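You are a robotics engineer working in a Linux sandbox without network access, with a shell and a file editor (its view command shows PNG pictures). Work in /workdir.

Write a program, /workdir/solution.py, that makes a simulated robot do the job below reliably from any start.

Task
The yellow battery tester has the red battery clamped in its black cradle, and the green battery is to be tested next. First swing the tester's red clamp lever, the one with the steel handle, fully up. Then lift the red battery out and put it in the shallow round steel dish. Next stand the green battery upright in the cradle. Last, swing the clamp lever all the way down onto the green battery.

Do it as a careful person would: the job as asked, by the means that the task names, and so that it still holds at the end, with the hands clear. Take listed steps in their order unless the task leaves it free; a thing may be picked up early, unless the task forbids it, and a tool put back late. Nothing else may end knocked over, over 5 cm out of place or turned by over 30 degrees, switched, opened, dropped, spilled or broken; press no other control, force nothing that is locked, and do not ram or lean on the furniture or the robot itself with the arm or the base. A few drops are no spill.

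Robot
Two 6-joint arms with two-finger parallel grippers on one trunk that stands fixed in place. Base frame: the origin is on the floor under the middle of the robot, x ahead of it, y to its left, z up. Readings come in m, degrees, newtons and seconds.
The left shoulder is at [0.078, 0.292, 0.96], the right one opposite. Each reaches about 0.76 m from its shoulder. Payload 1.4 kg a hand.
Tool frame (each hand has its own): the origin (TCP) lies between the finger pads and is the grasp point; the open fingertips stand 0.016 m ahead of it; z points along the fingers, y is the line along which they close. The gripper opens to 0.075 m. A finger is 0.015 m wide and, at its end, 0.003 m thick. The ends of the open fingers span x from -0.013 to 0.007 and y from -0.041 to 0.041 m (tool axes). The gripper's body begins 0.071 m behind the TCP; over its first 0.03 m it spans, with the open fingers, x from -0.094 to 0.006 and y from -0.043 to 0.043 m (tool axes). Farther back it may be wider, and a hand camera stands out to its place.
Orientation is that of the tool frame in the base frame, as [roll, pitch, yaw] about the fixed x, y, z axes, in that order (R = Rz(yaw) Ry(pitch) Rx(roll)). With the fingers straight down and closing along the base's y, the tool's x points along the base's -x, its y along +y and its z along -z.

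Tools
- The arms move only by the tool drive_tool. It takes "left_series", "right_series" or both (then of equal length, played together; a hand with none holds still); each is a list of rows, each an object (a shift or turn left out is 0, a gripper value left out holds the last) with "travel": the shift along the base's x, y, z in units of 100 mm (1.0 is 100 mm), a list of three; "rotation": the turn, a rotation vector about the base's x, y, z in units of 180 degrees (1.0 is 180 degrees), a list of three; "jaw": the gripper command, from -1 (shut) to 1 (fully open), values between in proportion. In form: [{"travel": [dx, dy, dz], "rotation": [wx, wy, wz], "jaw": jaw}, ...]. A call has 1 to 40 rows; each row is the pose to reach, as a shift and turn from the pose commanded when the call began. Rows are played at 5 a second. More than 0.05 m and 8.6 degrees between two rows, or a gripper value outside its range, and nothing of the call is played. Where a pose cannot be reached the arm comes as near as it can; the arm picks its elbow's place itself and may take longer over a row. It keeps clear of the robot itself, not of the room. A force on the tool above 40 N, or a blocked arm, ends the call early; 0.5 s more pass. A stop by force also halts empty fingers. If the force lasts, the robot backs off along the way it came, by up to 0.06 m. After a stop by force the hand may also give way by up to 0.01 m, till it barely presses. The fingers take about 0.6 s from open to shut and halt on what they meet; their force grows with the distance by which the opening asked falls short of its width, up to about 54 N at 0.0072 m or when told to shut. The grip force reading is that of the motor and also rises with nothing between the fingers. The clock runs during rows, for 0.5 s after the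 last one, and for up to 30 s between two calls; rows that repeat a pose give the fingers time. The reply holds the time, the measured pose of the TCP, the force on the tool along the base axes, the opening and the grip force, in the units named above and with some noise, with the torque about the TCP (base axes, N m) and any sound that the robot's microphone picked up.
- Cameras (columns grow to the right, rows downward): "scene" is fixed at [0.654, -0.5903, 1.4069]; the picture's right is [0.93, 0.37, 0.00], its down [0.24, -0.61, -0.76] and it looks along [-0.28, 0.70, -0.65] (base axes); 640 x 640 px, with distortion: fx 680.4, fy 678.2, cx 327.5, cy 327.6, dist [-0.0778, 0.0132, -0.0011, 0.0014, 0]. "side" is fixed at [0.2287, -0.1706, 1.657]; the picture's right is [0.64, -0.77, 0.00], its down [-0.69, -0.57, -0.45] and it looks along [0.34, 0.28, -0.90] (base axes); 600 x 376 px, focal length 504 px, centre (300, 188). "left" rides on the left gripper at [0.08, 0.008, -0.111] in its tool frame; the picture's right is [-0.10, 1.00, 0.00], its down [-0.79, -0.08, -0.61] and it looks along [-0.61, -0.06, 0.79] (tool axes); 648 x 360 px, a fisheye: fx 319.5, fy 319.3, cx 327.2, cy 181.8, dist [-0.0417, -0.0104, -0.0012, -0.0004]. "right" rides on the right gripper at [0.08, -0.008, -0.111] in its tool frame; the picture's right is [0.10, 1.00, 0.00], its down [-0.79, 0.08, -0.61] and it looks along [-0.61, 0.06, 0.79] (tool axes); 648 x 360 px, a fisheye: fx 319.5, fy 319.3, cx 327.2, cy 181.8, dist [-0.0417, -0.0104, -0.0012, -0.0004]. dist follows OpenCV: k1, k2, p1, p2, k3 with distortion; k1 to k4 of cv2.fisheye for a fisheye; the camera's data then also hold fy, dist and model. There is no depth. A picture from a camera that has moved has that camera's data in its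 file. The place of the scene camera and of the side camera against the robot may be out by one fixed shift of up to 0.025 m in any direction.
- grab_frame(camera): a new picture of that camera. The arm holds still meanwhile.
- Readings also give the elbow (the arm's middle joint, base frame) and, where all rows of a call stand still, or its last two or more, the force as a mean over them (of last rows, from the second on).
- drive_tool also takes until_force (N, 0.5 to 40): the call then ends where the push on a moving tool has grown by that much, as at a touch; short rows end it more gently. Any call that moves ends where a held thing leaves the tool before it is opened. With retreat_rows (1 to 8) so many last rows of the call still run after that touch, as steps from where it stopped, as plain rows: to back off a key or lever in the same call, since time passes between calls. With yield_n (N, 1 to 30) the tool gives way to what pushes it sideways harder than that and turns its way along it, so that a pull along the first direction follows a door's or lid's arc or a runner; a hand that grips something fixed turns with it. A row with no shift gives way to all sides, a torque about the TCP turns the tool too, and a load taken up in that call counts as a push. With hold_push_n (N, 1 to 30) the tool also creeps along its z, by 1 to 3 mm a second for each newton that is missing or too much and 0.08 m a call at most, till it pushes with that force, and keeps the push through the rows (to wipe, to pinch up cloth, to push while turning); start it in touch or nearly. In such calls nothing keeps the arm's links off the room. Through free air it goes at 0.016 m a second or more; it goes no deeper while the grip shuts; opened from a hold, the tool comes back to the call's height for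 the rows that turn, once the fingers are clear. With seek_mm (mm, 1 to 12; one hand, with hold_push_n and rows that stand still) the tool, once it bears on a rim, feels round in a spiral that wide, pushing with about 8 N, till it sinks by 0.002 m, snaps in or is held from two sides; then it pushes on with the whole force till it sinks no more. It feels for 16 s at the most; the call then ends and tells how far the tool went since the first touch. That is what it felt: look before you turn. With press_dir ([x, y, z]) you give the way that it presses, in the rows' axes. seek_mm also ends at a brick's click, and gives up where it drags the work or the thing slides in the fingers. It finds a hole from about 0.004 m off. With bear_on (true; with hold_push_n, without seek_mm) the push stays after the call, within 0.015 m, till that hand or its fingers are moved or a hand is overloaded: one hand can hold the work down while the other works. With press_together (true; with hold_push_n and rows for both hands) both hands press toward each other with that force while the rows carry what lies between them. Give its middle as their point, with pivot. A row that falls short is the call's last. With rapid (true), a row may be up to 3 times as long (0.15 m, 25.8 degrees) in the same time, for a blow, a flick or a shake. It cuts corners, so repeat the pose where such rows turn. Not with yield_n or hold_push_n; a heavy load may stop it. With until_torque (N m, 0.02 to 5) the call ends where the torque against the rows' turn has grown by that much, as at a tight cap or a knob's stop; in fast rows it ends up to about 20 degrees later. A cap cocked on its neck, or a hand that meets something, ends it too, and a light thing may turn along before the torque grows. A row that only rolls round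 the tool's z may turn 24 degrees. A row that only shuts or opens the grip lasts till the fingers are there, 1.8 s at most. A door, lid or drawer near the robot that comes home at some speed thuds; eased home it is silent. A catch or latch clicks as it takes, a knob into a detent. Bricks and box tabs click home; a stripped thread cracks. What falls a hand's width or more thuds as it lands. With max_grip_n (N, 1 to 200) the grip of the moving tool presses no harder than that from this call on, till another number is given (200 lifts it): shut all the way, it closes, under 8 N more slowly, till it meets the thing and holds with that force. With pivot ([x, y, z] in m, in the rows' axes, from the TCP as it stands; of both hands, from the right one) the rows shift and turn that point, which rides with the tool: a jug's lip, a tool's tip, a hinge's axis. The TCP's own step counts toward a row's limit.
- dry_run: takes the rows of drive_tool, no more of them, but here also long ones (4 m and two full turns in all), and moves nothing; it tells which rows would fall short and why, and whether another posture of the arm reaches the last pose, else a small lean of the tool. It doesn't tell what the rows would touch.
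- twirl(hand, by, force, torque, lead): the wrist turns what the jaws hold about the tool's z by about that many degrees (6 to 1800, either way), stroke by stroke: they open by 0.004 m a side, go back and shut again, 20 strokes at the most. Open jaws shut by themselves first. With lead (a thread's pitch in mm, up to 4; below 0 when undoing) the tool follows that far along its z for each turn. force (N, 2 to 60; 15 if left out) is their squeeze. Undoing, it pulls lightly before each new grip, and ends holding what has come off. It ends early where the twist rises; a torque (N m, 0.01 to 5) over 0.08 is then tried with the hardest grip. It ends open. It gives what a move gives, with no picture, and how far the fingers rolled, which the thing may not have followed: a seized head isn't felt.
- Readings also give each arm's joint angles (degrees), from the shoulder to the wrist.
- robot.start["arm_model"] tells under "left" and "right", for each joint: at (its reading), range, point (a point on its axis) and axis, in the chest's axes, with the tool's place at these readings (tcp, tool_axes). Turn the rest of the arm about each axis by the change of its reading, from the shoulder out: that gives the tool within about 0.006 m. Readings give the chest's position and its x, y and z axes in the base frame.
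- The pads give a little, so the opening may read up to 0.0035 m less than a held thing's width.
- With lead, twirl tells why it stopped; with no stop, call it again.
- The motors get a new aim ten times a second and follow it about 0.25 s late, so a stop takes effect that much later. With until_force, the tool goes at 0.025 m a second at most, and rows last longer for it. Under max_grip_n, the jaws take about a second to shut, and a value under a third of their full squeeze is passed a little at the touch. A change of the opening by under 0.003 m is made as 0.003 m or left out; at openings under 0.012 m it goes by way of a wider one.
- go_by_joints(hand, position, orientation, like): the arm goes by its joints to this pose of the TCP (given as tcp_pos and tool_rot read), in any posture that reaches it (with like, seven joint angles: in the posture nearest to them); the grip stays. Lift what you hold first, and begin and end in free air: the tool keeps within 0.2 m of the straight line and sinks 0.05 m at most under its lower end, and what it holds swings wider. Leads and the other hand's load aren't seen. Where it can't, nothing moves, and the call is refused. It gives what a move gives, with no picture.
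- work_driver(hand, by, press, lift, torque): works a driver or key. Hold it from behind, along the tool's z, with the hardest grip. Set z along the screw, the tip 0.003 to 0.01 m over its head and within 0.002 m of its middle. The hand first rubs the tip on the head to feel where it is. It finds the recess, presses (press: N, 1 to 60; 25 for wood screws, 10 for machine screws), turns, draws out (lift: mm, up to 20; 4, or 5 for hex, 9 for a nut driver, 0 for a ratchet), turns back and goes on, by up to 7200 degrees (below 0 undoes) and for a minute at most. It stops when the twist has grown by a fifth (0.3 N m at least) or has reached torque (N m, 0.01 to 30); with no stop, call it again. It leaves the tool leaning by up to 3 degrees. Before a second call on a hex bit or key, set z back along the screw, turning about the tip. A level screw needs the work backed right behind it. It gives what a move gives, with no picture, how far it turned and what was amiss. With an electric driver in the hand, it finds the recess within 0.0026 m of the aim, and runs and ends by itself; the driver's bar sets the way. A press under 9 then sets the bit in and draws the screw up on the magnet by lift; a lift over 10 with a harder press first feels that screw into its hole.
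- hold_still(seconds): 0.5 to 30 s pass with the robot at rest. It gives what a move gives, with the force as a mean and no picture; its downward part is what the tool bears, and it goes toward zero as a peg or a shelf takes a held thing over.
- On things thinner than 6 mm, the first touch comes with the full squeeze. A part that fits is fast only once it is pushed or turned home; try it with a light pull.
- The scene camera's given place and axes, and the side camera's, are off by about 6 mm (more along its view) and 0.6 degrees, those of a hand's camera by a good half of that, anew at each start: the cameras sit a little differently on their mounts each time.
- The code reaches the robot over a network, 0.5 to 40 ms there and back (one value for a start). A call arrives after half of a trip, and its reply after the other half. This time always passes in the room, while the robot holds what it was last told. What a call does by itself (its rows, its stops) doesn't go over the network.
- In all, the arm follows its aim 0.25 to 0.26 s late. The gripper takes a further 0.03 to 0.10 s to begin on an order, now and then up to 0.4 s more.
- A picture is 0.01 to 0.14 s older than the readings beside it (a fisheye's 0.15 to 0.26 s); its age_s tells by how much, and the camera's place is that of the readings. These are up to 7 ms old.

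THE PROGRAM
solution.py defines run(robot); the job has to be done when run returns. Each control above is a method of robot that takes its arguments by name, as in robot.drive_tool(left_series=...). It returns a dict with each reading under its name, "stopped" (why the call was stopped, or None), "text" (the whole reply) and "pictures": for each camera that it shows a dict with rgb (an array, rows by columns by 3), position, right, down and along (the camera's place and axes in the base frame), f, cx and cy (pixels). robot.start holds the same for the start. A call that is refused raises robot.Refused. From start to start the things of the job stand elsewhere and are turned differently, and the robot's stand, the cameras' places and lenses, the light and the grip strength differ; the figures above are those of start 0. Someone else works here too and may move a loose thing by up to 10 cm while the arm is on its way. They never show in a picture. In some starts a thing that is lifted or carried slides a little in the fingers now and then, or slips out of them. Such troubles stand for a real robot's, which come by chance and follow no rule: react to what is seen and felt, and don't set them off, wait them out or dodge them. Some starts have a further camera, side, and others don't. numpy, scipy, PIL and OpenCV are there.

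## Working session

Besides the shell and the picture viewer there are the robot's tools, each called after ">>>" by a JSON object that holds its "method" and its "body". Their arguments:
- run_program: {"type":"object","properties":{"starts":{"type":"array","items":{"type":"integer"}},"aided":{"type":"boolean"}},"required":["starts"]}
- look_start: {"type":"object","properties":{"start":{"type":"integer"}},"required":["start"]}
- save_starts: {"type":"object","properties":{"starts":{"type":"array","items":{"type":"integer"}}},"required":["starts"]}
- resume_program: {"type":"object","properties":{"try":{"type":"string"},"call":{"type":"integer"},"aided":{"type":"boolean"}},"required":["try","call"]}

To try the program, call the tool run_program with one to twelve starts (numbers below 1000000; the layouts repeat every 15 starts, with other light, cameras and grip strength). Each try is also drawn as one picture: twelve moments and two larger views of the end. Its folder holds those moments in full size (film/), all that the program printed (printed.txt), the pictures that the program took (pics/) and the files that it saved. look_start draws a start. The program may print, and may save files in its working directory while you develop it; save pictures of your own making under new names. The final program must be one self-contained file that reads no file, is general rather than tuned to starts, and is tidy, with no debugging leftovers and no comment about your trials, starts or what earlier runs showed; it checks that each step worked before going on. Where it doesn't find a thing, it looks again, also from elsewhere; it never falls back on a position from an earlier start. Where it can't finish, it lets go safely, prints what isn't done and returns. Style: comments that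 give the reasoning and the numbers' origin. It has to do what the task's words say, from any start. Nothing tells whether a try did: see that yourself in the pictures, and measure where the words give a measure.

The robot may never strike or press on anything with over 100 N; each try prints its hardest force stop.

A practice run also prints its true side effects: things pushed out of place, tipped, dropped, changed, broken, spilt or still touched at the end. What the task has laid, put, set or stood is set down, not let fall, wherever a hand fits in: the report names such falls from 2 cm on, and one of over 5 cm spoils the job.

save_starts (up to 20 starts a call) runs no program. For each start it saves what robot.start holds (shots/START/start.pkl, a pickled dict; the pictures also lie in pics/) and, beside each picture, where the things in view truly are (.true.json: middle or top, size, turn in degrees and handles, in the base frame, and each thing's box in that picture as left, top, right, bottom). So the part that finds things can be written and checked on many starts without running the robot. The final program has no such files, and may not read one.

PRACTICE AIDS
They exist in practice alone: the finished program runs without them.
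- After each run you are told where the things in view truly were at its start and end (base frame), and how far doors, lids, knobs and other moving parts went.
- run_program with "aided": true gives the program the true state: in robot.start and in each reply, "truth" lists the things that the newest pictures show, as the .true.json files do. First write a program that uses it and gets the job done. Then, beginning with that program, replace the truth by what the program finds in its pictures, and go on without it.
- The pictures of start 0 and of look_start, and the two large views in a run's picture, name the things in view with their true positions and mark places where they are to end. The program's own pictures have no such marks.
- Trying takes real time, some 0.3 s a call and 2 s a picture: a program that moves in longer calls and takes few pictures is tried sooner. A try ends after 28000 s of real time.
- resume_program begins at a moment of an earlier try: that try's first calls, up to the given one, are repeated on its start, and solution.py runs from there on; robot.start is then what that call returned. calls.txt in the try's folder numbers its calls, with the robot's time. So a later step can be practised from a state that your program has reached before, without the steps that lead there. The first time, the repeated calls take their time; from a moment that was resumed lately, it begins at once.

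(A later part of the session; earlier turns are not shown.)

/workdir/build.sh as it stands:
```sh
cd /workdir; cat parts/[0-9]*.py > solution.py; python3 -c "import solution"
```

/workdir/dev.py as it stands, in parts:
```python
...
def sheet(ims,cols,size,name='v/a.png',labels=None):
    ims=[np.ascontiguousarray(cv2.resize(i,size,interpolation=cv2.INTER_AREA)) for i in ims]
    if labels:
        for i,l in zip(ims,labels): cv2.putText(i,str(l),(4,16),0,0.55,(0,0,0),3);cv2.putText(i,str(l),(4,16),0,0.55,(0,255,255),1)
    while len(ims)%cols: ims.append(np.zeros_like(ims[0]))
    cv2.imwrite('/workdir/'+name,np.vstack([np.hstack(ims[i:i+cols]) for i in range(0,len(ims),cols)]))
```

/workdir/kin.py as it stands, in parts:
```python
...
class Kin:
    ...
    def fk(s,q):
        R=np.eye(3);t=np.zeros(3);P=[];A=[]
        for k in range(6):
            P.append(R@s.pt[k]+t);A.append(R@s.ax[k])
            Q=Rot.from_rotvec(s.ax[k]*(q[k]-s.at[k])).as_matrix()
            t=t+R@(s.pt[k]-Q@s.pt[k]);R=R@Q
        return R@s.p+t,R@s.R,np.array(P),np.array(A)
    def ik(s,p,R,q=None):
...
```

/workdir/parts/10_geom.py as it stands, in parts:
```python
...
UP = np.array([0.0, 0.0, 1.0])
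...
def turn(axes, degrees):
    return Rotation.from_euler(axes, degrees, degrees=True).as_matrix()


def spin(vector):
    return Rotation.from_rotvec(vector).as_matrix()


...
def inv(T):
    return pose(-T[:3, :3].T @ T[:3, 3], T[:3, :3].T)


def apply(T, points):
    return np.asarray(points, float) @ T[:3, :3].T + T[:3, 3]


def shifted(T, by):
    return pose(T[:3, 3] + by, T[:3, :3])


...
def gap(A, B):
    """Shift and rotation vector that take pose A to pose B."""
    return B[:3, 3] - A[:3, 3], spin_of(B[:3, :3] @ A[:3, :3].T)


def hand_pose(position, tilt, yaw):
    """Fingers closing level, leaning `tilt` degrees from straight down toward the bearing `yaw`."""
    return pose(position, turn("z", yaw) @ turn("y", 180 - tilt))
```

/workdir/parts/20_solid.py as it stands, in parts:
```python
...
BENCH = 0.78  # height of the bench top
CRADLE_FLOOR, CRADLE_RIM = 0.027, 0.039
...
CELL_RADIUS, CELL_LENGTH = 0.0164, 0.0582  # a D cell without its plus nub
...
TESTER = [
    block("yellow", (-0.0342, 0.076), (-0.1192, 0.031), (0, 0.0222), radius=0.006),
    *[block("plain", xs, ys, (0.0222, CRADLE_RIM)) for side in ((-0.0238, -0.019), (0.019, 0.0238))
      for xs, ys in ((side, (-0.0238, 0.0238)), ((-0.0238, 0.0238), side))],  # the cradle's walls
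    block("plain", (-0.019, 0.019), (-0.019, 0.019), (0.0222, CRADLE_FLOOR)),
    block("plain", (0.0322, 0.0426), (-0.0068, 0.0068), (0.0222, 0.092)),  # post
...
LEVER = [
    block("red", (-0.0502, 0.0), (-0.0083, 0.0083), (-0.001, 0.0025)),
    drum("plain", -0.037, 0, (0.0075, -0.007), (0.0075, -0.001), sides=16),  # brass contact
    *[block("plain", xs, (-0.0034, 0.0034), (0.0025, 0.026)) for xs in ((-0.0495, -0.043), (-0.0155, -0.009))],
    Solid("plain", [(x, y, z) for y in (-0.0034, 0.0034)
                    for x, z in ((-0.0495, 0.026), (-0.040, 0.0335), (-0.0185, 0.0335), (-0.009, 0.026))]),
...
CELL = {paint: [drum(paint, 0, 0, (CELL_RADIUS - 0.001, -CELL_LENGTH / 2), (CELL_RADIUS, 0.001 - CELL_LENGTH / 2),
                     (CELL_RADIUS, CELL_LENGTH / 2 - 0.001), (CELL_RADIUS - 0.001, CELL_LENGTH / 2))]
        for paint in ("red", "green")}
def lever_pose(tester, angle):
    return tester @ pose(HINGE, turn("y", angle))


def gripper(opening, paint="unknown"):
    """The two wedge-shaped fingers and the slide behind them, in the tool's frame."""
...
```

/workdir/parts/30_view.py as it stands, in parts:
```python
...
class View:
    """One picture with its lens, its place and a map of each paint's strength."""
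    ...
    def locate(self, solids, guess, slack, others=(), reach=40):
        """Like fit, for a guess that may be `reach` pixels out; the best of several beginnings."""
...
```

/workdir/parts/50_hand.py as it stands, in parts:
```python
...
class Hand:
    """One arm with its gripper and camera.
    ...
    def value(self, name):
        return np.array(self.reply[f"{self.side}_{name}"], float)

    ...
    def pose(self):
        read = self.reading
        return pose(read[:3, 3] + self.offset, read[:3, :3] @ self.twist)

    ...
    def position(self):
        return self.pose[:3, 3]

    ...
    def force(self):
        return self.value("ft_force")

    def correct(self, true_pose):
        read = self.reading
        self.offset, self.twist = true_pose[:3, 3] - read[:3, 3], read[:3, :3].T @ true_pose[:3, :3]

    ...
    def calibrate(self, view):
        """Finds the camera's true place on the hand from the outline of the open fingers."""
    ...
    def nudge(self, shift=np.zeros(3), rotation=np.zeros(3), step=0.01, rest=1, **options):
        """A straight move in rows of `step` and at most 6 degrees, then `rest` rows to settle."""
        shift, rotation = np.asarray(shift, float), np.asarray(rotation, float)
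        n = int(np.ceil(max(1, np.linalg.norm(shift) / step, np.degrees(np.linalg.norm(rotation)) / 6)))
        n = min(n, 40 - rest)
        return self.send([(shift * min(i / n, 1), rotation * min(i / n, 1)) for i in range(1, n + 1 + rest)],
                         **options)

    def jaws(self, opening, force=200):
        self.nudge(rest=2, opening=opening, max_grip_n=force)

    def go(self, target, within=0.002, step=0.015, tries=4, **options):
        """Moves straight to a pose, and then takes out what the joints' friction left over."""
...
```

>>> {"method": "run_program", "body": {"starts": [3,11,8], "aided": true}}

```text
start 3: the program ran to its end; ended at 41 s after 41 calls; force stops 0; side effects: none; picture: runs/004_start3/film.png
truly, at the start (base frame, m): battery tester contact arm middle [0.559, 0.011, 0.884], turned to 1.2 degrees (shut 0.0, open 100.0); torch battery middle [0.549, 0.011, 0.837], turned -90.0 degrees; steel parts dish middle [0.46, -0.21, 0.793], turned -90.0 degrees; torch battery middle [0.55, 0.13, 0.81], turned -90.0 degrees; battery tester cradle top [0.549, 0.011, 0.807], turned -90.0 degrees; battery tester test button middle [0.537, -0.073, 0.811], slid to -0.0 (shut 0.0, open 0.005); battery tester middle [0.57, -0.033, 0.826], turned -90.0 degrees; dry ball bearing middle [0.6, -0.27, 0.787], turned -90.0 degrees
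truly, at the end (base frame, m): battery tester contact arm middle [0.571, 0.007, 0.894], turned to 23.4 degrees (shut 0.0, open 100.0); torch battery middle [0.556, 0.007, 0.838], turned -92.0 degrees; steel parts dish middle [0.46, -0.21, 0.793], turned -90.0 degrees; torch battery middle [0.55, 0.13, 0.81], turned -90.0 degrees; battery tester cradle top [0.556, 0.007, 0.807], turned -92.0 degrees; battery tester middle [0.576, -0.037, 0.826], turned -92.0 degrees; battery tester test button middle [0.542, -0.076, 0.811], slid to -0.0 (shut 0.0, open 0.005); new spark plug middle [0.66, 0.175, 0.829], turned -90.0 degrees; cylinder head middle [0.66, 0.22, 0.799], turned -90.0 degrees; old spark plug middle [0.66, 0.265, 0.829], turned -90.0 degrees; dry ball bearing middle [0.6, -0.27, 0.787], turned -90.0 degrees; combination spanner middle [0.56, 0.332, 0.783], turned -90.0 degrees; bearing packer lid middle [0.696, -0.375, 0.827], turned to -0.0 degrees (shut 0.0, open 100.0); brake disc middle [0.93, 0.19, 0.786], turned -90.0 degrees; socket middle [0.68, 0.41, 0.797], turned -90.0 degrees
truly, parts that move: battery tester contact arm turns from 0 (shut) to 100 (open) degrees: 1.2 at the start, 1.2 to 23.9 on the way, 23.4 at the end; battery tester test button slides from 0 (shut) to 5 (open) mm: -0 at the start, -0 to -0 on the way, -0 at the end; bearing packer lid turns from 0 (shut) to 100 (open) degrees: -0 at the start, -0 to -0 on the way, -0 at the end
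0.74 [ -5.  13. -16.] [1. 4. 0.] lev 1.2 ([0.57, -0.033, 0.826], 0) tcp [-76. -13. 172.] F [-3.  3. -0.] 0.05 op 0.075 0.0
0.74 [ 3. -4. -2.] [ 0.  1. -1.] lev 1.2 ([0.57, -0.033, 0.826], 0) tcp [-50.   5. 135.] F [ 2. -0. -2.] 0.03 op 0.0306 0.1
0.72 [0. 1. 0.] [ 0.  1. -0.] lev 1.2 ([0.57, -0.033, 0.826], 0) tcp [-16.  -1. 118.] F [-4.  2.  0.] 0.05 op 0.0306 0.0
0.74 [-0. -1.  0.] [0. 0. 0.] lev 1.2 ([0.57, -0.034, 0.826], 0) tcp [-12.   1. 119.] F [-4.  4. -0.] -0.08 op 0.0072 54.8
0.81 [-2. -0.  3.] [-0.  2.  0.] lev 1.5 ([0.571, -0.034, 0.828], 2) tcp [-11.   0. 120.] F [-5.  3. -1.] -0.26 op 0.0072 55.3
0.93 [-0.  0. -0.] [-1. -1.  0.] lev 8.0 ([0.572, -0.034, 0.826], 0) tcp [ -8.   0. 126.] F [-4.  4. -1.] -0.09 op 0.0072 55.0
0.92 [ 0. -0.  0.] [-1. -1.  0.] lev 12.2 ([0.573, -0.035, 0.826], 0) tcp [ -6.   0. 129.] F [-5.  5. -1.] -0.09 op 0.0072 55.0
0.89 [ 2. -2.  1.] [-1. -1. -0.] lev 15.5 ([0.575, -0.037, 0.826], 0) tcp [ -3.  -0. 131.] F [-6.  4. -1.] -0.16 op 0.0072 55.4
0.83 [ 2. -2.  2.] [-1. -1. -0.] lev 19.3 ([0.575, -0.037, 0.826], 0) tcp [ -1.  -0. 134.] F [-5.  3. -1.] -0.09 op 0.0072 54.6
0.84 [-1.  0. -1.] [-0.  0.  0.] lev 23.9 ([0.576, -0.038, 0.826], 0) tcp [  2.  -0. 137.] F [ 9. -7.  6.] 0.03 op 0.0072 54.8
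0.81 [ 3. -2.  4.] [-1. -1.  0.] lev 23.6 ([0.576, -0.038, 0.826], 0) tcp [ -1.   0. 128.] F [-4.  2. -0.] -0.03 op 0.0303 0.1
0.83 [ 3. -2.  4.] [-1. -1.  0.] lev 23.6 ([0.576, -0.038, 0.826], 0) tcp [ -1.   1. 128.] F [-4.  2. -0.] -0.03 op 0.0303 0.1
0.0062 0.0168 55.1
0.02 0.0198 0.0
0.0052 0.0168 55.2
0.02 0.0198 0.1
0.0174 9.2
0.0174 8.9

start 11: the program ran to its end; ended at 44 s after 44 calls; force stops 0; side effects: none; picture: runs/004_start11/film.png
truly, at the start (base frame, m): battery tester contact arm middle [0.509, 0.061, 0.884], turned to 1.2 degrees (shut 0.0, open 100.0); torch battery middle [0.499, 0.061, 0.837], turned -90.0 degrees; steel parts dish middle [0.41, -0.16, 0.793], turned -90.0 degrees; torch battery middle [0.5, 0.18, 0.81], turned -90.0 degrees; battery tester cradle top [0.499, 0.061, 0.807], turned -90.0 degrees; battery tester test button middle [0.487, -0.023, 0.811], slid to -0.0 (shut 0.0, open 0.005); battery tester middle [0.52, 0.017, 0.826], turned -90.0 degrees; new spark plug middle [0.61, 0.225, 0.829], turned -90.0 degrees; combination spanner middle [0.51, 0.382, 0.783], turned -90.0 degrees; dry ball bearing middle [0.55, -0.22, 0.787], turned -90.0 degrees; old spark plug middle [0.61, 0.315, 0.829], turned -90.0 degrees; cylinder head middle [0.61, 0.27, 0.799], turned -90.0 degrees
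truly, at the end (base frame, m): battery tester contact arm middle [0.516, 0.061, 0.895], turned to 24.8 degrees (shut 0.0, open 100.0); torch battery middle [0.5, 0.061, 0.838], turned -90.0 degrees; steel parts dish middle [0.41, -0.16, 0.793], turned -90.0 degrees; torch battery middle [0.5, 0.18, 0.81], turned -90.0 degrees; battery tester cradle top [0.5, 0.061, 0.807], turned -90.0 degrees; battery tester middle [0.521, 0.017, 0.826], turned -90.0 degrees; battery tester test button middle [0.488, -0.023, 0.811], slid to -0.0 (shut 0.0, open 0.005); new spark plug middle [0.61, 0.225, 0.829], turned -90.0 degrees; cylinder head middle [0.61, 0.27, 0.799], turned -90.0 degrees; old spark plug middle [0.61, 0.315, 0.829], turned -90.0 degrees; dry ball bearing middle [0.55, -0.22, 0.787], turned -90.0 degrees; combination spanner middle [0.51, 0.382, 0.783], turned -90.0 degrees; sanding block middle [0.54, -0.58, 0.797], turned -90.0 degrees; bearing packer lid middle [0.646, -0.325, 0.827], turned to -0.0 degrees (shut 0.0, open 100.0); bearing packer lever middle [0.648, -0.425, 0.876], turned to -0.0 degrees (shut 0.0, open 14.0); socket middle [0.63, 0.46, 0.797], turned -90.0 degrees
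truly, parts that move: battery tester contact arm turns from 0 (shut) to 100 (open) degrees: 1.2 at the start, 1.2 to 24.9 on the way, 24.8 at the end; battery tester test button slides from 0 (shut) to 5 (open) mm: -0 at the start, -0 to -0 on the way, -0 at the end; bearing packer lever turns from 0 (shut) to 14 (open) degrees: -0 at the start, -0 to -0 on the way, -0 at the end; bearing packer lid turns from 0 (shut) to 100 (open) degrees: -0 at the start, -0 to -0 on the way, -0 at the end
0.87 [ 0.  4. -5.] [ 2.  2. -3.] lev 1.2 ([0.52, 0.017, 0.826], 0) tcp [-75.  -2. 163.] F [-0.  0.  2.] 0.12 op 0.0749 0.0
0.76 [ 1. -1. -2.] [ 0. -0.  1.] lev 1.2 ([0.52, 0.017, 0.826], 0) tcp [-44.   2. 137.] F [ 0. -0.  3.] 0.11 op 0.0304 0.0
0.81 [1. 1. 2.] [-0.  0.  0.] lev 1.2 ([0.52, 0.017, 0.826], 0) tcp [-15.  -2. 118.] F [ 1. -2.  1.] -0.03 op 0.0304 0.0
0.81 [ 0. -0.  0.] [-0.  0.  0.] lev 1.2 ([0.52, 0.017, 0.826], 0) tcp [-15.   0. 118.] F [ 1. -0.  0.] 0.04 op 0.007 58.4
0.88 [-0.  1. -0.] [-0. -0. -0.] lev 4.8 ([0.52, 0.017, 0.826], 0) tcp [-13.   0. 121.] F [-2.  1. -1.] 0.04 op 0.007 58.7
0.95 [-2.  1. -0.] [-0. -0. -0.] lev 9.5 ([0.518, 0.017, 0.826], 0) tcp [-11.  -0. 125.] F [-4.  3. -1.] -0.1 op 0.007 59.0
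0.94 [-1.  0. -0.] [-0. -0. -0.] lev 13.2 ([0.52, 0.017, 0.826], 0) tcp [ -9.  -0. 128.] F [-4.  3. -2.] -0.06 op 0.007 58.5
0.95 [ 0.  0. -0.] [-0. -0. -1.] lev 17.0 ([0.52, 0.016, 0.826], 0) tcp [ -6.  -0. 131.] F [-3.  2. -1.] -0.04 op 0.007 58.9
0.96 [ 0. -0. -0.] [-0. -0. -0.] lev 20.8 ([0.521, 0.016, 0.826], 0) tcp [ -4.  -0. 134.] F [-5.  2. -3.] -0.04 op 0.007 59.3
0.94 [ 0. -0. -0.] [-1. -0. -0.] lev 24.9 ([0.521, 0.016, 0.826], 0) tcp [ -1.  -0. 137.] F [-6.  3. -2.] -0.03 op 0.007 58.9
0.92 [-1. -1. -0.] [-1. -0. -1.] lev 24.9 ([0.521, 0.017, 0.826], 0) tcp [ -1.  -0. 137.] F [ 1. -0. -0.] -0.02 op 0.0302 0.1
0.91 [-1. -1. -0.] [-1. -0. -1.] lev 24.9 ([0.521, 0.017, 0.826], 0) tcp [ -1.  -1. 137.] F [ 1. -0. -0.] -0.02 op 0.0302 0.1
0.0062 0.0078 9.2
0.02 0.0198 0.1
0.0052 0.0073 48.3
0.02 0.0203 0.0
0.0075 19.3
0.0075 19.3

start 8: the program ran to its end; ended at 43 s after 41 calls; force stops 0; side effects: none; picture: runs/004_start8/film.png
truly, at the start (base frame, m): battery tester contact arm middle [0.509, 0.092, 0.884], turned to 1.2 degrees (shut 0.0, open 100.0); torch battery middle [0.499, 0.092, 0.837], turned -90.0 degrees; steel parts dish middle [0.348, -0.19, 0.793], turned 23.0 degrees; torch battery middle [0.427, 0.165, 0.81], turned 105.0 degrees; battery tester cradle top [0.5, 0.092, 0.807], turned -90.0 degrees; battery tester test button middle [0.487, 0.008, 0.811], slid to -0.0 (shut 0.0, open 0.005); battery tester middle [0.521, 0.048, 0.826], turned -90.0 degrees; dry ball bearing middle [0.55, -0.19, 0.787], turned -90.0 degrees; new spark plug middle [0.61, 0.255, 0.829], turned -90.0 degrees; combination spanner middle [0.51, 0.412, 0.783], turned -90.0 degrees; cylinder head middle [0.61, 0.3, 0.799], turned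 -90.0 degrees; old spark plug middle [0.61, 0.345, 0.829], turned -90.0 degrees
truly, at the end (base frame, m): battery tester contact arm middle [0.519, 0.091, 0.884], turned to 1.2 degrees (shut 0.0, open 100.0); torch battery middle [0.509, 0.091, 0.837], turned -92.0 degrees; steel parts dish middle [0.348, -0.19, 0.793], turned 23.0 degrees; torch battery middle [0.427, 0.165, 0.81], turned 105.0 degrees; battery tester cradle top [0.51, 0.091, 0.807], turned -92.0 degrees; battery tester middle [0.529, 0.047, 0.826], turned -92.0 degrees; battery tester test button middle [0.494, 0.008, 0.811], slid to -0.0 (shut 0.0, open 0.005); new spark plug middle [0.61, 0.255, 0.829], turned -90.0 degrees; cylinder head middle [0.61, 0.3, 0.799], turned -90.0 degrees; old spark plug middle [0.61, 0.345, 0.829], turned -90.0 degrees; dry ball bearing middle [0.55, -0.19, 0.787], turned -90.0 degrees; combination spanner middle [0.51, 0.412, 0.783], turned -90.0 degrees; socket middle [0.63, 0.46, 0.797], turned -90.0 degrees; sanding block middle [0.54, -0.58, 0.797], turned -90.0 degrees; bearing packer lid middle [0.646, -0.295, 0.827], turned to -0.0 degrees (shut 0.0, open 100.0); brake disc middle [0.88, 0.24, 0.786], turned -90.0 degrees
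truly, parts that move: battery tester contact arm turns from 0 (shut) to 100 (open) degrees: 1.2 at the start, 1.2 to 1.4 on the way, 1.2 at the end; battery tester test button slides from 0 (shut) to 5 (open) mm: -0 at the start, -0 to -0 on the way, -0 at the end; bearing packer lever turns from 0 (shut) to 14 (open) degrees: -0 at the start, -0 to -0 on the way, -0 at the end; bearing packer lid turns from 0 (shut) to 100 (open) degrees: -0 at the start, -0 to -0 on the way, -0 at the end
0.79 [-1.  2. -9.] [ 0.  2. -1.] lev 1.2 ([0.521, 0.048, 0.826], 0) tcp [-76.  -3. 166.] F [0. 1. 2.] 0.07 op 0.0749 0.1
0.62 [ 2. -2. -1.] [ 0.  0. -0.] lev 1.2 ([0.521, 0.048, 0.826], 0) tcp [-47.   1. 138.] F [0. 0. 2.] 0.01 op 0.0304 0.2
0.80 [ 2.  1. -1.] [-0.  0. -0.] lev 1.2 ([0.521, 0.048, 0.826], 0) tcp [-16.  -3. 119.] F [-4.  2.  0.] 0.02 op 0.0304 0.0
0.85 [-1. -0.  0.] [ 0. -0.  0.] lev 1.2 ([0.52, 0.047, 0.826], 0) tcp [-13.   0. 119.] F [ 0. -2.  0.] 0.03 op 0.0073 55.7
0.88 [-1.  1.  2.] [-0.  2. -0.] lev 1.4 ([0.52, 0.048, 0.828], 2) tcp [-13.   0. 119.] F [-2.  1. -1.] -0.24 op 0.0073 56.2
0.88 [-5.  0.  6.] [-0.  5.  0.] lev 1.4 ([0.52, 0.048, 0.83], 5) tcp [-13.   0. 119.] F [-4.  1. -1.] -0.26 op 0.0073 56.4
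0.82 [-6.  1.  9.] [-0.  7. -0.] lev 1.3 ([0.521, 0.048, 0.832], 6) tcp [-13.   0. 119.] F [-3.  1. -0.] -0.26 op 0.0073 56.1
0.81 [-7.  0. 11.] [-0.  8. -0.] lev 1.4 ([0.522, 0.048, 0.833], 8) tcp [-13.   0. 120.] F [-4.  2. -1.] -0.3 op 0.0073 56.2
0.52 [-3. -1. 14.] [-1.  4. -1.] lev 1.4 ([0.524, 0.048, 0.835], 10) tcp [ -5.   0. 120.] F [-4.  1. -2.] -0.28 op 0.0073 55.8
0.96 [-8. -0. 15.] [-0. 11. -0.] lev 1.3 ([0.525, 0.048, 0.835], 11) tcp [-13.   0. 121.] F [-5.  3. -1.] -0.28 op 0.0073 56.0
0.75 [6. 4. 1.] [-0. -0. -5.] lev 1.2 ([0.527, 0.05, 0.826], 0) tcp [ -8.  -4. 133.] F [-4.  3. -1.] -0.11 op 0.0302 0.0
0.77 [6. 4. 1.] [-0. -0. -5.] lev 1.2 ([0.527, 0.05, 0.826], 0) tcp [ -8.  -4. 133.] F [-4.  3. -1.] -0.11 op 0.0302 0.0
0.0062 0.0078 7.4
0.02 0.0198 0.0
0.0052 0.007 44.6
0.02 0.02 0.1
0.0075 8.9
0.0075 8.7
```

```bash
cd /workdir; cat > parts/90_main.py <<'E'
def tr(r,name):
    return [t for t in r.get('truth',[]) if t['name']==name]
def note(h):
    for l in h.reply['text'].split('\n'):
        if not l.startswith(('left_','right_','chest','time','left joints','right joints')):print('   !',l[:150])
def see(h,W,angle,cell,fix=True,other=None):
    r=h.robot.grab_frame(camera=h.side);v=View(r['pictures'][h.side]);v.T=h.pose@h.mount;v.blockers=[(gripper(h.opening),h.pose)]
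    if other: v.blockers.append((gripper(0.001),other.pose))
    a=tr(r,'battery tester contact arm');a=a[0]['now'] if a else angle
    T,sh,n=v.locate(TESTER,W,[.01,.01,.01,3,3,3],[(LEVER,lever_pose(W,a))]+cell)
    if sh>.6 and fix:h.correct(W@inv(T)@h.pose)
    t=tr(r,'battery tester')
    print(h.side[0],'%.2f'%sh,'lev',a,t and (t[0]['centre'],t[0]['tilt']),'tcp',(1000*apply(inv(T if not fix else W),h.position)).round(),'F',h.force.round(),h.value('ft_torque')[1],'op',h.opening,h.value('grip_force'),'RF',np.round(h.reply['right_ft_force']))
    return a
def run(robot):
    np.set_printoptions(suppress=True)
    L,R=Hand(robot,'left'),Hand(robot,'right')
    for h in(L,R):h.calibrate(View(robot.start['pictures'][h.side]))
    c=tr(robot.start,'battery tester cradle')[0]['top'];W=pose((c[0],c[1],BENCH))
    cell=[(CELL['red'],shifted(W,(0,0,CRADLE_FLOOR+CELL_LENGTH/2)))]
    spot=np.array([.005,-.105,.0222])
    def hold(up,back=0):
        T=W@hand_pose((0,0,0),45,45);T[:3,3]=apply(W,spot)+up*UP-T[:3,:3]@(.006,0,.0165+back);return T
    R.go(shifted(R.pose,(0,0,max(0,.97-R.position[2]))),0.02,0.04)
    R.go(hold(.05,.05),.01,.03);note(R);see(R,W,1,cell)
    R.go(hold(.015),.003,.01,opening=0);note(R);see(R,W,1,cell)
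    R.go(hold(.004),.002,.005);note(R);see(R,W,1,cell)
    for i in range(8):
        R.nudge(-.006*UP,step=.003,rest=2);print(R.force,(1000*apply(inv(W),R.position)).round(1));note(R)
        if R.force[2]>18:break
    L.go(W@hand_pose((-.07,0,.16),40,0),0.005,0.03);note(L);see(L,W,1,cell,other=R)
    def at(G,tip,angle,tilt,back=0):
        T=W@hand_pose((0,0,0),tilt,0);T[:3,3]=apply(lever_pose(W,angle),G)-T[:3,:3]@(np.array(tip)+(0,0,back));return T
    G=(-.044,0,.022);tip=(-.003,0,.003)
    L.go(at(G,tip,1,60,.035),0.003,opening=0.03);note(L);see(L,W,1,cell,other=R)
    L.go(at(G,tip,1,60),0.0015,0.008);note(L)
    L.jaws(0);a=see(L,W,1,cell,other=R);robot.grab_frame(camera='scene')
    P=inv(lever_pose(W,a))@L.pose
    for i in range(1,12):
        d,w=gap(lever_pose(W,1)@P,lever_pose(W,5)@P)
        L.nudge(d,w,step=.004);note(L)
        a=see(L,W,a,cell,False,other=R)
        if a>12:break
    L.jaws(0.035);a=see(L,W,a,cell,other=R)
    G=(-.043,0,.001);tip=(-.002,0,.007)
    L.go(at(G,tip,a,55),0.0015,0.008);note(L);a=see(L,W,a,cell,other=R)
    L.jaws(0,8);a=see(L,W,a,cell,other=R)
    for b in np.linspace(a,106,9)[1:]:
        L.go(at(G,tip,b,55),step=.005,tries=1);note(L);print(round(b),end=' ');a=see(L,W,a,cell,False,other=R)
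    robot.grab_frame(camera='scene')
    L.jaws(0.035);a=see(L,W,a,cell,other=R)
    L.go(W@hand_pose((-.03,0,.16),40,0),0.005,0.03);note(L);see(L,W,1,cell,other=R)
    R.go(hold(.05,.05),.01,.03);note(R);see(R,W,1,cell)
E
sh build.sh
```

```text
(no output)
```

>>> {"method": "run_program", "body": {"starts": [8], "aided": true}}

```text
start 8: the program ran to its end; ended at 68 s after 70 calls; force stops 0; side effects: none; picture: runs/005_start8/film.png
truly, at the start (base frame, m): battery tester contact arm middle [0.509, 0.092, 0.884], turned to 1.2 degrees (shut 0.0, open 100.0); torch battery middle [0.499, 0.092, 0.837], turned -90.0 degrees; steel parts dish middle [0.348, -0.19, 0.793], turned 23.0 degrees; torch battery middle [0.427, 0.165, 0.81], turned 105.0 degrees; battery tester cradle top [0.5, 0.092, 0.807], turned -90.0 degrees; battery tester test button middle [0.487, 0.008, 0.811], slid to -0.0 (shut 0.0, open 0.005); battery tester middle [0.521, 0.048, 0.826], turned -90.0 degrees; dry ball bearing middle [0.55, -0.19, 0.787], turned -90.0 degrees; new spark plug middle [0.61, 0.255, 0.829], turned -90.0 degrees; combination spanner middle [0.51, 0.412, 0.783], turned -90.0 degrees; cylinder head middle [0.61, 0.3, 0.799], turned -90.0 degrees; old spark plug middle [0.61, 0.345, 0.829], turned -90.0 degrees
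truly, at the end (base frame, m): battery tester contact arm middle [0.569, 0.102, 0.903], turned to 83.7 degrees (shut 0.0, open 100.0); torch battery middle [0.526, 0.102, 0.837], turned -90.0 degrees; steel parts dish middle [0.348, -0.19, 0.793], turned 23.0 degrees; torch battery middle [0.427, 0.165, 0.81], turned 105.0 degrees; battery tester cradle top [0.526, 0.102, 0.807], turned -90.0 degrees; battery tester test button middle [0.514, 0.018, 0.811], slid to -0.0 (shut 0.0, open 0.005); battery tester middle [0.547, 0.058, 0.826], turned -90.0 degrees; dry ball bearing middle [0.55, -0.19, 0.787], turned -90.0 degrees; new spark plug middle [0.61, 0.255, 0.829], turned -90.0 degrees; cylinder head middle [0.61, 0.3, 0.799], turned -90.0 degrees; old spark plug middle [0.61, 0.345, 0.829], turned -90.0 degrees; bearing packer lid middle [0.646, -0.295, 0.827], turned to -0.0 degrees (shut 0.0, open 100.0); combination spanner middle [0.51, 0.412, 0.783], turned -90.0 degrees; bearing packer middle [0.67, -0.34, 0.809], turned -90.0 degrees; bearing packer lever middle [0.648, -0.395, 0.876], turned to -0.0 degrees (shut 0.0, open 14.0); socket middle [0.63, 0.46, 0.797], turned -90.0 degrees
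truly, parts that move: battery tester contact arm turns from 0 (shut) to 100 (open) degrees: 1.2 at the start, 1.1 to 83.7 on the way, 83.7 at the end; battery tester test button slides from 0 (shut) to 5 (open) mm: -0 at the start, -0 to -0 on the way, -0 at the end; bearing packer lid turns from 0 (shut) to 100 (open) degrees: -0 at the start, -0 to -0 on the way, -0 at the end; bearing packer lever turns from 0 (shut) to 14 (open) degrees: -0 at the start, -0 to -0 on the way, -0 at the end
.9 -2.2  8.1] [  13.7 -101.6   37.7]
[-3.3 -2.4  8.2] [  17.3 -100.    37.2]
[-5.  -2.9 10. ] [ 21.5 -98.1  36.5]
[-3.1 -2.1  9.6] [ 24.9 -95.8  36.5]
l 0.86 lev 1.2 ([0.533, 0.062, 0.826], 0) tcp [-87.  -7. 165.] F [ 0. -1.  2.] 0.07 op 0.0749 0.2 RF [-4. -3. 10.]
l 0.81 lev 1.2 ([0.533, 0.062, 0.826], 0) tcp [-45.  -5. 135.] F [ 0. -0.  2.] 0.02 op 0.0296 0.0 RF [-4. -2.  9.]
l 0.83 lev 1.1 ([0.535, 0.061, 0.826], 0) tcp [ -8.   0. 116.] F [ 1. -1.  0.] 0.13 op 0.007 55.7 RF [-4. -2.  9.]
l 0.78 lev 4.9 ([0.535, 0.061, 0.826], 0) tcp [ -6.   0. 118.] F [-3.  2. -0.] 0.13 op 0.0068 56.4 RF [-3. -3.  9.]
l 0.86 lev 8.9 ([0.535, 0.061, 0.826], 0) tcp [ -4.   0. 121.] F [-4.  3. -1.] -0.08 op 0.0068 56.0 RF [-3. -2.  9.]
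l 0.88 lev 13.0 ([0.535, 0.062, 0.826], 0) tcp [ -2.   0. 124.] F [-4.  2. -0.] -0.1 op 0.007 56.1 RF [-3. -2.  9.]
l 0.88 lev 13.0 ([0.535, 0.062, 0.826], 0) tcp [ -2.  -0. 124.] F [-4.  2. -0.] -0.07 op 0.0348 0.2 RF [-3. -3.  9.]
l 0.82 lev 12.9 ([0.535, 0.062, 0.826], 0) tcp [-13.   2. 106.] F [ 4. -1. -1.] 0.07 op 0.0348 0.1 RF [-2. -2.  8.]
l 0.83 lev 12.9 ([0.534, 0.063, 0.826], 0) tcp [-13.   0. 107.] F [ 4. -0.  1.] 0.03 op 0.0177 9.1 RF [-2. -2.  9.]
25 l 0.77 lev 14.2 ([0.534, 0.063, 0.826], 0) tcp [-13.   0. 108.] F [-1.  1. -2.] 0.03 op 0.0177 10.0 RF [-3. -2.  9.]
36 l 0.80 lev 25.0 ([0.534, 0.064, 0.826], 0) tcp [-10.   0. 116.] F [-2. -0. -3.] 0.08 op 0.0177 9.3 RF [-2. -2.  8.]
48 l 0.85 lev 41.7 ([0.534, 0.063, 0.826], 0) tcp [ -3.   0. 126.] F [-3.  3. -2.] 0.14 op 0.0177 9.1 RF [-3. -2.  9.]
59 l 0.83 lev 51.5 ([0.537, 0.062, 0.827], 1) tcp [  3.  -0. 132.] F [-5.  4. -3.] 0.11 op 0.0177 10.3 RF [-3. -3. 10.]
71 l 0.70 lev 66.0 ([0.539, 0.062, 0.827], 1) tcp [ 15.  -0. 138.] F [-6.  3. -2.] 0.07 op 0.0174 8.0 RF [-2. -2.  8.]
83 l 0.38 lev 71.2 ([0.542, 0.06, 0.827], 1) tcp [ 24.  -1. 137.] F [-6.  4. -1.] -0.01 op 0.0177 9.2 RF [-3. -2.  8.]
94 l 0.40 lev 76.1 ([0.546, 0.058, 0.826], 0) tcp [ 34.  -1. 136.] F [-10.   6.  -2.] -0.07 op 0.0177 9.9 RF [-2. -0.  8.]
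106 l 0.64 lev 83.7 ([0.547, 0.058, 0.826], 0) tcp [ 41.  -2. 136.] F [-6.  2. -1.] 0.05 op 0.0177 9.7 RF [-2. -1.  7.]
l 0.56 lev 83.7 ([0.547, 0.058, 0.826], 0) tcp [ 43.  -0. 142.] F [1. 0. 0.] -0.01 op 0.0346 0.2 RF [-2. -2.  8.]
l 0.82 lev 83.7 ([0.547, 0.058, 0.826], 0) tcp [-43.   1. 162.] F [ 3. -1. -0.] 0.03 op 0.0346 0.0 RF [-1. -1.  8.]
r 0.89 lev 83.7 ([0.547, 0.058, 0.826], 0) tcp [ -54. -143.  121.] F [-0.  0. -2.] 0.02 op 0.0 39.5 RF [-0.  0. -2.]
```

```bash
cd /workdir; head -12 runs/005_start8/printed.txt; python3 -c "
from dev import *
import glob
f=sorted(glob.glob('runs/005_start8/pics/*_scene.png'))[1:]
g=sorted(glob.glob('runs/005_start8/pics/*_left.png'))
r=sorted(glob.glob('runs/005_start8/pics/*_right.png'))
sheet([cv2.imread(x)[260:500,320:600] for x in f]+[cv2.imread(x)[::-1,::-1][:,120:540] for x in (r[3],g[3],g[-4],g[-1])],3,(560,480))
"
```

```text
r 0.95 lev 1.2 ([0.521, 0.048, 0.826], 0) tcp [ -27. -138.  127.] F [-1.  0.  2.] 0.03 op 0.0749 0.0 RF [-1.  0.  2.]
r 0.93 lev 1.2 ([0.521, 0.048, 0.826], 0) tcp [   4. -113.   52.] F [-3. -3.  0.] -0.03 op 0.0 39.3 RF [-3. -3.  0.]
r 0.84 lev 1.2 ([0.521, 0.048, 0.826], 0) tcp [  -1. -110.   41.] F [ 0. -1.  2.] 0.01 op 0.0 39.0 RF [ 0. -1.  2.]
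[ 0.2 -0.5  3. ] [  -0.2 -109.9   39.3]
[-0.9 -1.3  3.9] [   4.6 -107.    39. ]
[-0.5 -0.8  4.5] [   6.3 -105.6   38.4]
[-2.5 -1.7  6.4] [  10.3 -103.2   38.3]
[-1.9 -2.2  8.1] [  13.7 -101.6   37.7]
[-3.3 -2.4  8.2] [  17.3 -100.    37.2]
[-5.  -2.9 10. ] [ 21.5 -98.1  36.5]
[-3.1 -2.1  9.6] [ 24.9 -95.8  36.5]
l 0.86 lev 1.2 ([0.533, 0.062, 0.826], 0) tcp [-87.  -7. 165.] F [ 0. -1.  2.] 0.07 op 0.0749 0.2 RF [-4. -3. 10.]
```

View /workdir/v/a.png

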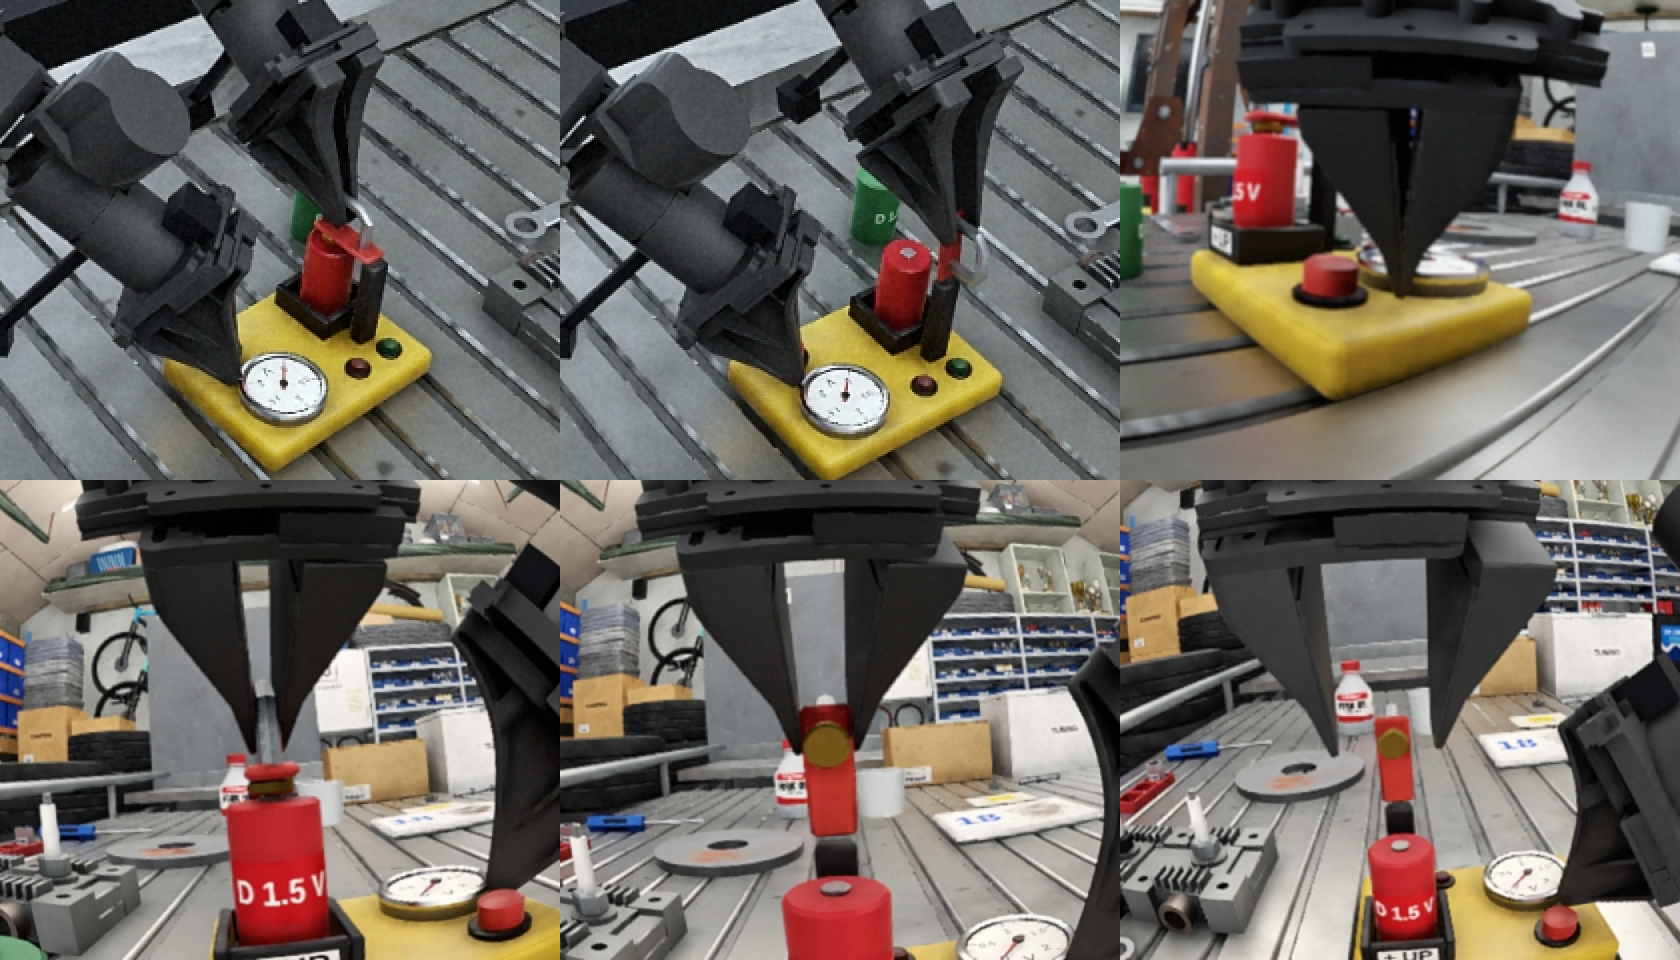

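```bash
cd /workdir; python3 - <<'E'
s=open('parts/90_main.py').read()
s=s[:s.index('def run(robot)')]+'''
class Spy:
    def __init__(s,r): s.r=r;s.start=r.start;s.log=[];s.Refused=r.Refused
    def __getattr__(s,n):
        def f(**k):
            o=getattr(s.r,n)(**k);s.log.append((n,k,{a:b for a,b in o.items() if a!='pictures'}));return o
        return f
def run(robot):
    import pickle
    robot=Spy(robot)
    np.set_printoptions(suppress=True)
    L,R=Hand(robot,'left'),Hand(robot,'right')
    for h in(L,R):h.calibrate(View(robot.start['pictures'][h.side]))
    c=tr(robot.start,'battery tester cradle')[0]['top'];W=pose((c[0],c[1],BENCH))
    cell=[(CELL['red'],shifted(W,(0,0,CRADLE_FLOOR+CELL_LENGTH/2)))]
    spot=np.array([.005,-.105,.0222])
    def hold(up,back=0):
        T=W@hand_pose((0,0,0),45,45);T[:3,3]=apply(W,spot)+up*UP-T[:3,:3]@(.006,0,.0165+back);return T
    rng=np.random.default_rng(1)
    L.go(hand_pose((.4,.25,1.0),40,0),.01,.03)
    for i in range(25): L.go(hand_pose(np.array((.45,.22,.98))+rng.uniform(-.03,.03,3),45+rng.uniform(-8,8),rng.uniform(-10,10))@pose(rotation=turn('z',rng.uniform(-8,8))),tries=1,step=.01)
    for k in range(3):
        for sg in (1,-1,-1,1):
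            for i in range(4): L.nudge(sg*.003*np.eye(3)[k])
    R.go(shifted(R.pose,(0,0,max(0,.97-R.position[2]))),0.02,0.04)
    R.go(hold(.05,.05),.01,.03);note(R);see(R,W,1,cell)
    R.go(hold(.015),.003,.01,opening=0);note(R);see(R,W,1,cell)
    R.go(hold(.003),.002,.005);note(R);see(R,W,1,cell)
    P=R.pose
    for i in range(10):
        d,w=gap(R.pose,P);d[2]=0
        R.nudge(d+P[:3,:3]@(.005,0,0)-.002*UP,w,step=.003,rest=2);print(R.force,(1000*apply(inv(W),R.position)).round(1));note(R)
        if R.force[2]>18:break
    see(R,W,1,cell,False)
    pickle.dump(({a:b for a,b in robot.start.items() if a!='pictures'},robot.log),open('log.pkl','wb'))
'''
open('parts/90_main.py','w').write(s)
E
sh build.sh
cat > ident.py <<'E'
from dev import *
from kin import Kin
for run in sys.argv[1:]:
  st,log=pickle.load(open(run+'/log.pkl','rb'))
  for h in('left','right'):
    K=Kin(st,h);C=pose(st[h+'_tcp_pos'],turn('xyz',st[h+'_tool_rot']));D=[];Tq=[];q=None
    for n,k,r in log:
        if n!='drive_tool' or h+'_series' not in k: continue
        row=k[h+'_series'][-1];C=pose(C[:3,3]+np.array(row['travel'])/10,spin(np.array(row['rotation'])*np.pi)@C[:3,:3])
        M=pose(r[h+'_tcp_pos'],turn('xyz',r[h+'_tool_rot']))
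        q0=np.radians(r[h+'_joint angles'])[[0,1,3,4,5,6]]
        qm,e=K.ik(M[:3,3],M[:3,:3],q0);qc,e2=K.ik(C[:3,3],C[:3,:3],q0)
        p,R,P,A=K.fk(q0);J=np.vstack([np.cross(A,p-P).T,A.T])
        D.append(np.degrees(qc-qm));Tq.append(-J.T@np.r_[r[h+'_ft_force'],r[h+'_ft_torque']])
    D=np.array(D);Tq=np.array(Tq)
    print(run,h,len(D))
    for j in range(6):
        a,b=np.polyfit(np.radians(D[:,j]),Tq[:,j],1);print(j,'k=%.1f b=%.2f res %.2f'%(a,b,np.std(Tq[:,j]-a*np.radians(D[:,j])-b)),'lag pct',np.percentile(D[:,j],[5,25,50,75,95]).round(2),'tq',np.percentile(Tq[:,j],[5,50,95]).round(2))
    if h=='right':print(np.c_[D,Tq][-10:].round(2))
E
```

```text
(no output)
```

>>> {"method": "run_program", "body": {"starts": [8,13], "aided": true}}

```text
start 8: the program ran to its end; ended at 114 s after 94 calls; force stops 0; side effects: cell tester is still touched; picture: runs/006_start8/film.png
truly, at the start (base frame, m): battery tester contact arm middle [0.509, 0.092, 0.884], turned to 1.2 degrees (shut 0.0, open 100.0); torch battery middle [0.499, 0.092, 0.837], turned -90.0 degrees; steel parts dish middle [0.348, -0.19, 0.793], turned 23.0 degrees; torch battery middle [0.427, 0.165, 0.81], turned 105.0 degrees; battery tester cradle top [0.5, 0.092, 0.807], turned -90.0 degrees; battery tester test button middle [0.487, 0.008, 0.811], slid to -0.0 (shut 0.0, open 0.005); battery tester middle [0.521, 0.048, 0.826], turned -90.0 degrees; dry ball bearing middle [0.55, -0.19, 0.787], turned -90.0 degrees; new spark plug middle [0.61, 0.255, 0.829], turned -90.0 degrees; combination spanner middle [0.51, 0.412, 0.783], turned -90.0 degrees; cylinder head middle [0.61, 0.3, 0.799], turned -90.0 degrees; old spark plug middle [0.61, 0.345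, 0.829], turned -90.0 degrees
truly, at the end (base frame, m): battery tester contact arm middle [0.509, 0.092, 0.884], turned to 1.2 degrees (shut 0.0, open 100.0); torch battery middle [0.5, 0.092, 0.838], turned -90.0 degrees; steel parts dish middle [0.348, -0.19, 0.793], turned 23.0 degrees; torch battery middle [0.427, 0.165, 0.81], turned 105.0 degrees; battery tester cradle top [0.5, 0.092, 0.807], turned -90.0 degrees; battery tester test button middle [0.488, 0.008, 0.811], slid to -0.0 (shut 0.0, open 0.005); battery tester middle [0.521, 0.048, 0.826], turned -90.0 degrees; dry ball bearing middle [0.55, -0.19, 0.787], turned -90.0 degrees; new spark plug middle [0.61, 0.255, 0.829], turned -90.0 degrees; old spark plug middle [0.61, 0.345, 0.829], turned -90.0 degrees; cylinder head middle [0.61, 0.3, 0.799], turned -90.0 degrees; combination spanner middle [0.51, 0.412, 0.783], turned -90.0 degrees; bearing packer lid middle [0.646, -0.295, 0.827], turned to -0.0 degrees (shut 0.0, open 100.0); socket middle [0.63, 0.46, 0.797], turned -90.0 degrees; bearing packer middle [0.67, -0.34, 0.809], turned -90.0 degrees; bearing packer lever middle [0.648, -0.395, 0.876], turned to -0.0 degrees (shut 0.0, open 14.0)
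truly, parts that move: battery tester contact arm turns from 0 (shut) to 100 (open) degrees: 1.2 at the start, 1.2 to 1.2 on the way, 1.2 at the end; battery tester test button slides from 0 (shut) to 5 (open) mm: -0 at the start, -0 to -0 on the way, -0 at the end; bearing packer lid turns from 0 (shut) to 100 (open) degrees: -0 at the start, -0 to -0 on the way, -0 at the end; bearing packer lever turns from 0 (shut) to 14 (open) degrees: -0 at the start, -0 to -0 on the way, -0 at the end
r 0.96 lev 1.2 ([0.521, 0.048, 0.826], 0) tcp [ -26. -138.  128.] F [-2. -1.  0.] 0.0 op 0.0749 0.0 RF [-2. -1.  0.]
r 0.95 lev 1.2 ([0.521, 0.048, 0.826], 0) tcp [   5. -114.   53.] F [-4. -3.  1.] -0.02 op 0.0 39.0 RF [-4. -3.  1.]
r 0.83 lev 1.2 ([0.521, 0.048, 0.826], 0) tcp [   0. -109.   41.] F [-1. -1.  1.] 0.02 op 0.0 38.7 RF [-1. -1.  1.]
[0.1 0.8 2.4] [   1.4 -108.7   39.2]
[-0.8  0.   3.7] [   2.7 -108.2   39. ]
[0.4 0.1 3.2] [   2.  -107.5   38.6]
[-0.5 -0.7  2.9] [   1.5 -108.2   38.5]
[0.8 0.8 4.8] [   0.6 -108.2   38.1]
[-1.4 -1.5  5.5] [   0.9 -108.5   37.7]
[-0.8 -1.4  6.1] [   1.6 -109.2   37.4]
[-1.2 -0.5  8.5] [   1.7 -109.5   37.1]
[-2.4 -1.6  9. ] [   2.1 -108.8   36.7]
[ 0.4 -0.4  8.9] [   2.5 -107.6   36.4]
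r 0.77 lev 1.2 ([0.521, 0.048, 0.826], 0) tcp [   3. -106.   39.] F [ 0. -0.  9.] 0.01 op 0.0 39.6 RF [ 0. -0.  9.]

start 13: the program ran to its end; ended at 115 s after 96 calls; force stops 0; side effects: cell tester is still touched; picture: runs/006_start13/film.png
truly, at the start (base frame, m): battery tester contact arm middle [0.609, 0.111, 0.884], turned to 1.2 degrees (shut 0.0, open 100.0); torch battery middle [0.599, 0.111, 0.837], turned -90.0 degrees; steel parts dish middle [0.51, -0.11, 0.793], turned -90.0 degrees; torch battery middle [0.6, 0.23, 0.81], turned -90.0 degrees; battery tester cradle top [0.599, 0.111, 0.807], turned -90.0 degrees; battery tester test button middle [0.587, 0.027, 0.811], slid to -0.0 (shut 0.0, open 0.005); battery tester middle [0.62, 0.067, 0.826], turned -90.0 degrees
truly, at the end (base frame, m): battery tester contact arm middle [0.609, 0.111, 0.884], turned to 1.2 degrees (shut 0.0, open 100.0); torch battery middle [0.599, 0.111, 0.837], turned -90.0 degrees; steel parts dish middle [0.51, -0.11, 0.793], turned -90.0 degrees; torch battery middle [0.6, 0.23, 0.81], turned -90.0 degrees; battery tester cradle top [0.6, 0.111, 0.807], turned -90.0 degrees; battery tester test button middle [0.588, 0.027, 0.811], slid to -0.0 (shut 0.0, open 0.005); battery tester middle [0.621, 0.067, 0.826], turned -90.0 degrees; dry ball bearing middle [0.65, -0.17, 0.787], turned -90.0 degrees; new spark plug middle [0.71, 0.275, 0.829], turned -90.0 degrees; combination spanner middle [0.61, 0.432, 0.783], turned -90.0 degrees; cylinder head middle [0.71, 0.32, 0.799], turned -90.0 degrees; bearing packer lid middle [0.746, -0.275, 0.827], turned to -0.0 degrees (shut 0.0, open 100.0); old spark plug middle [0.71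, 0.365, 0.829], turned -90.0 degrees; bearing packer middle [0.77, -0.32, 0.809], turned -90.0 degrees; bearing packer lever middle [0.748, -0.375, 0.876], turned to -0.0 degrees (shut 0.0, open 14.0); number board middle [1.01, -0.07, 0.786], turned -90.0 degrees
truly, parts that move: battery tester contact arm turns from 0 (shut) to 100 (open) degrees: 1.2 at the start, 1.2 to 1.2 on the way, 1.2 at the end; battery tester test button slides from 0 (shut) to 5 (open) mm: -0 at the start, -0 to -0 on the way, -0 at the end; bearing packer lid turns from 0 (shut) to 100 (open) degrees: -0 at the start, -0 to -0 on the way, -0 at the end; bearing packer lever turns from 0 (shut) to 14 (open) degrees: -0 at the start, -0 to -0 on the way, -0 at the end
r 0.97 lev 1.2 ([0.62, 0.067, 0.826], 0) tcp [ -30. -139.  124.] F [-10.  -5.  -1.] -0.02 op 0.0749 0.1 RF [-10.  -5.  -1.]
r 0.93 lev 1.2 ([0.62, 0.067, 0.826], 0) tcp [   4. -115.   52.] F [-5. -3. -1.] 0.04 op 0.0 36.5 RF [-5. -3. -1.]
r 0.82 lev 1.2 ([0.62, 0.067, 0.826], 0) tcp [  -2. -110.   39.] F [-8. -3.  1.] -0.06 op 0.0 36.9 RF [-8. -3.  1.]
[3.9 2.1 2.2] [  -0.1 -110.1   39.4]
[3.1 2.1 1.6] [   1.1 -109.5   39.1]
[-4.7 -1.7  2.7] [  -1.1 -110.9   38.7]
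[3.4 1.6 4. ] [  -0.9 -111.    38.4]
[2.7 2.  4. ] [  -1.  -111.1   38.2]
[-0.2 -0.4  4.4] [  -1.2 -111.2   37.7]
[-2.4 -1.3  5.5] [  -1.  -111.1   37.4]
[-3.7 -2.2  5.3] [  -1.9 -110.9   37.1]
[-5.8 -2.7  7.2] [  -1.3 -111.8   36.8]
[4.1 1.8 9.8] [  -1.4 -111.3   36.4]
r 0.77 lev 1.2 ([0.621, 0.067, 0.826], 0) tcp [  -2. -109.   39.] F [ 4.  2. 10.] 0.03 op 0.0 36.1 RF [ 4.  2. 10.]
```

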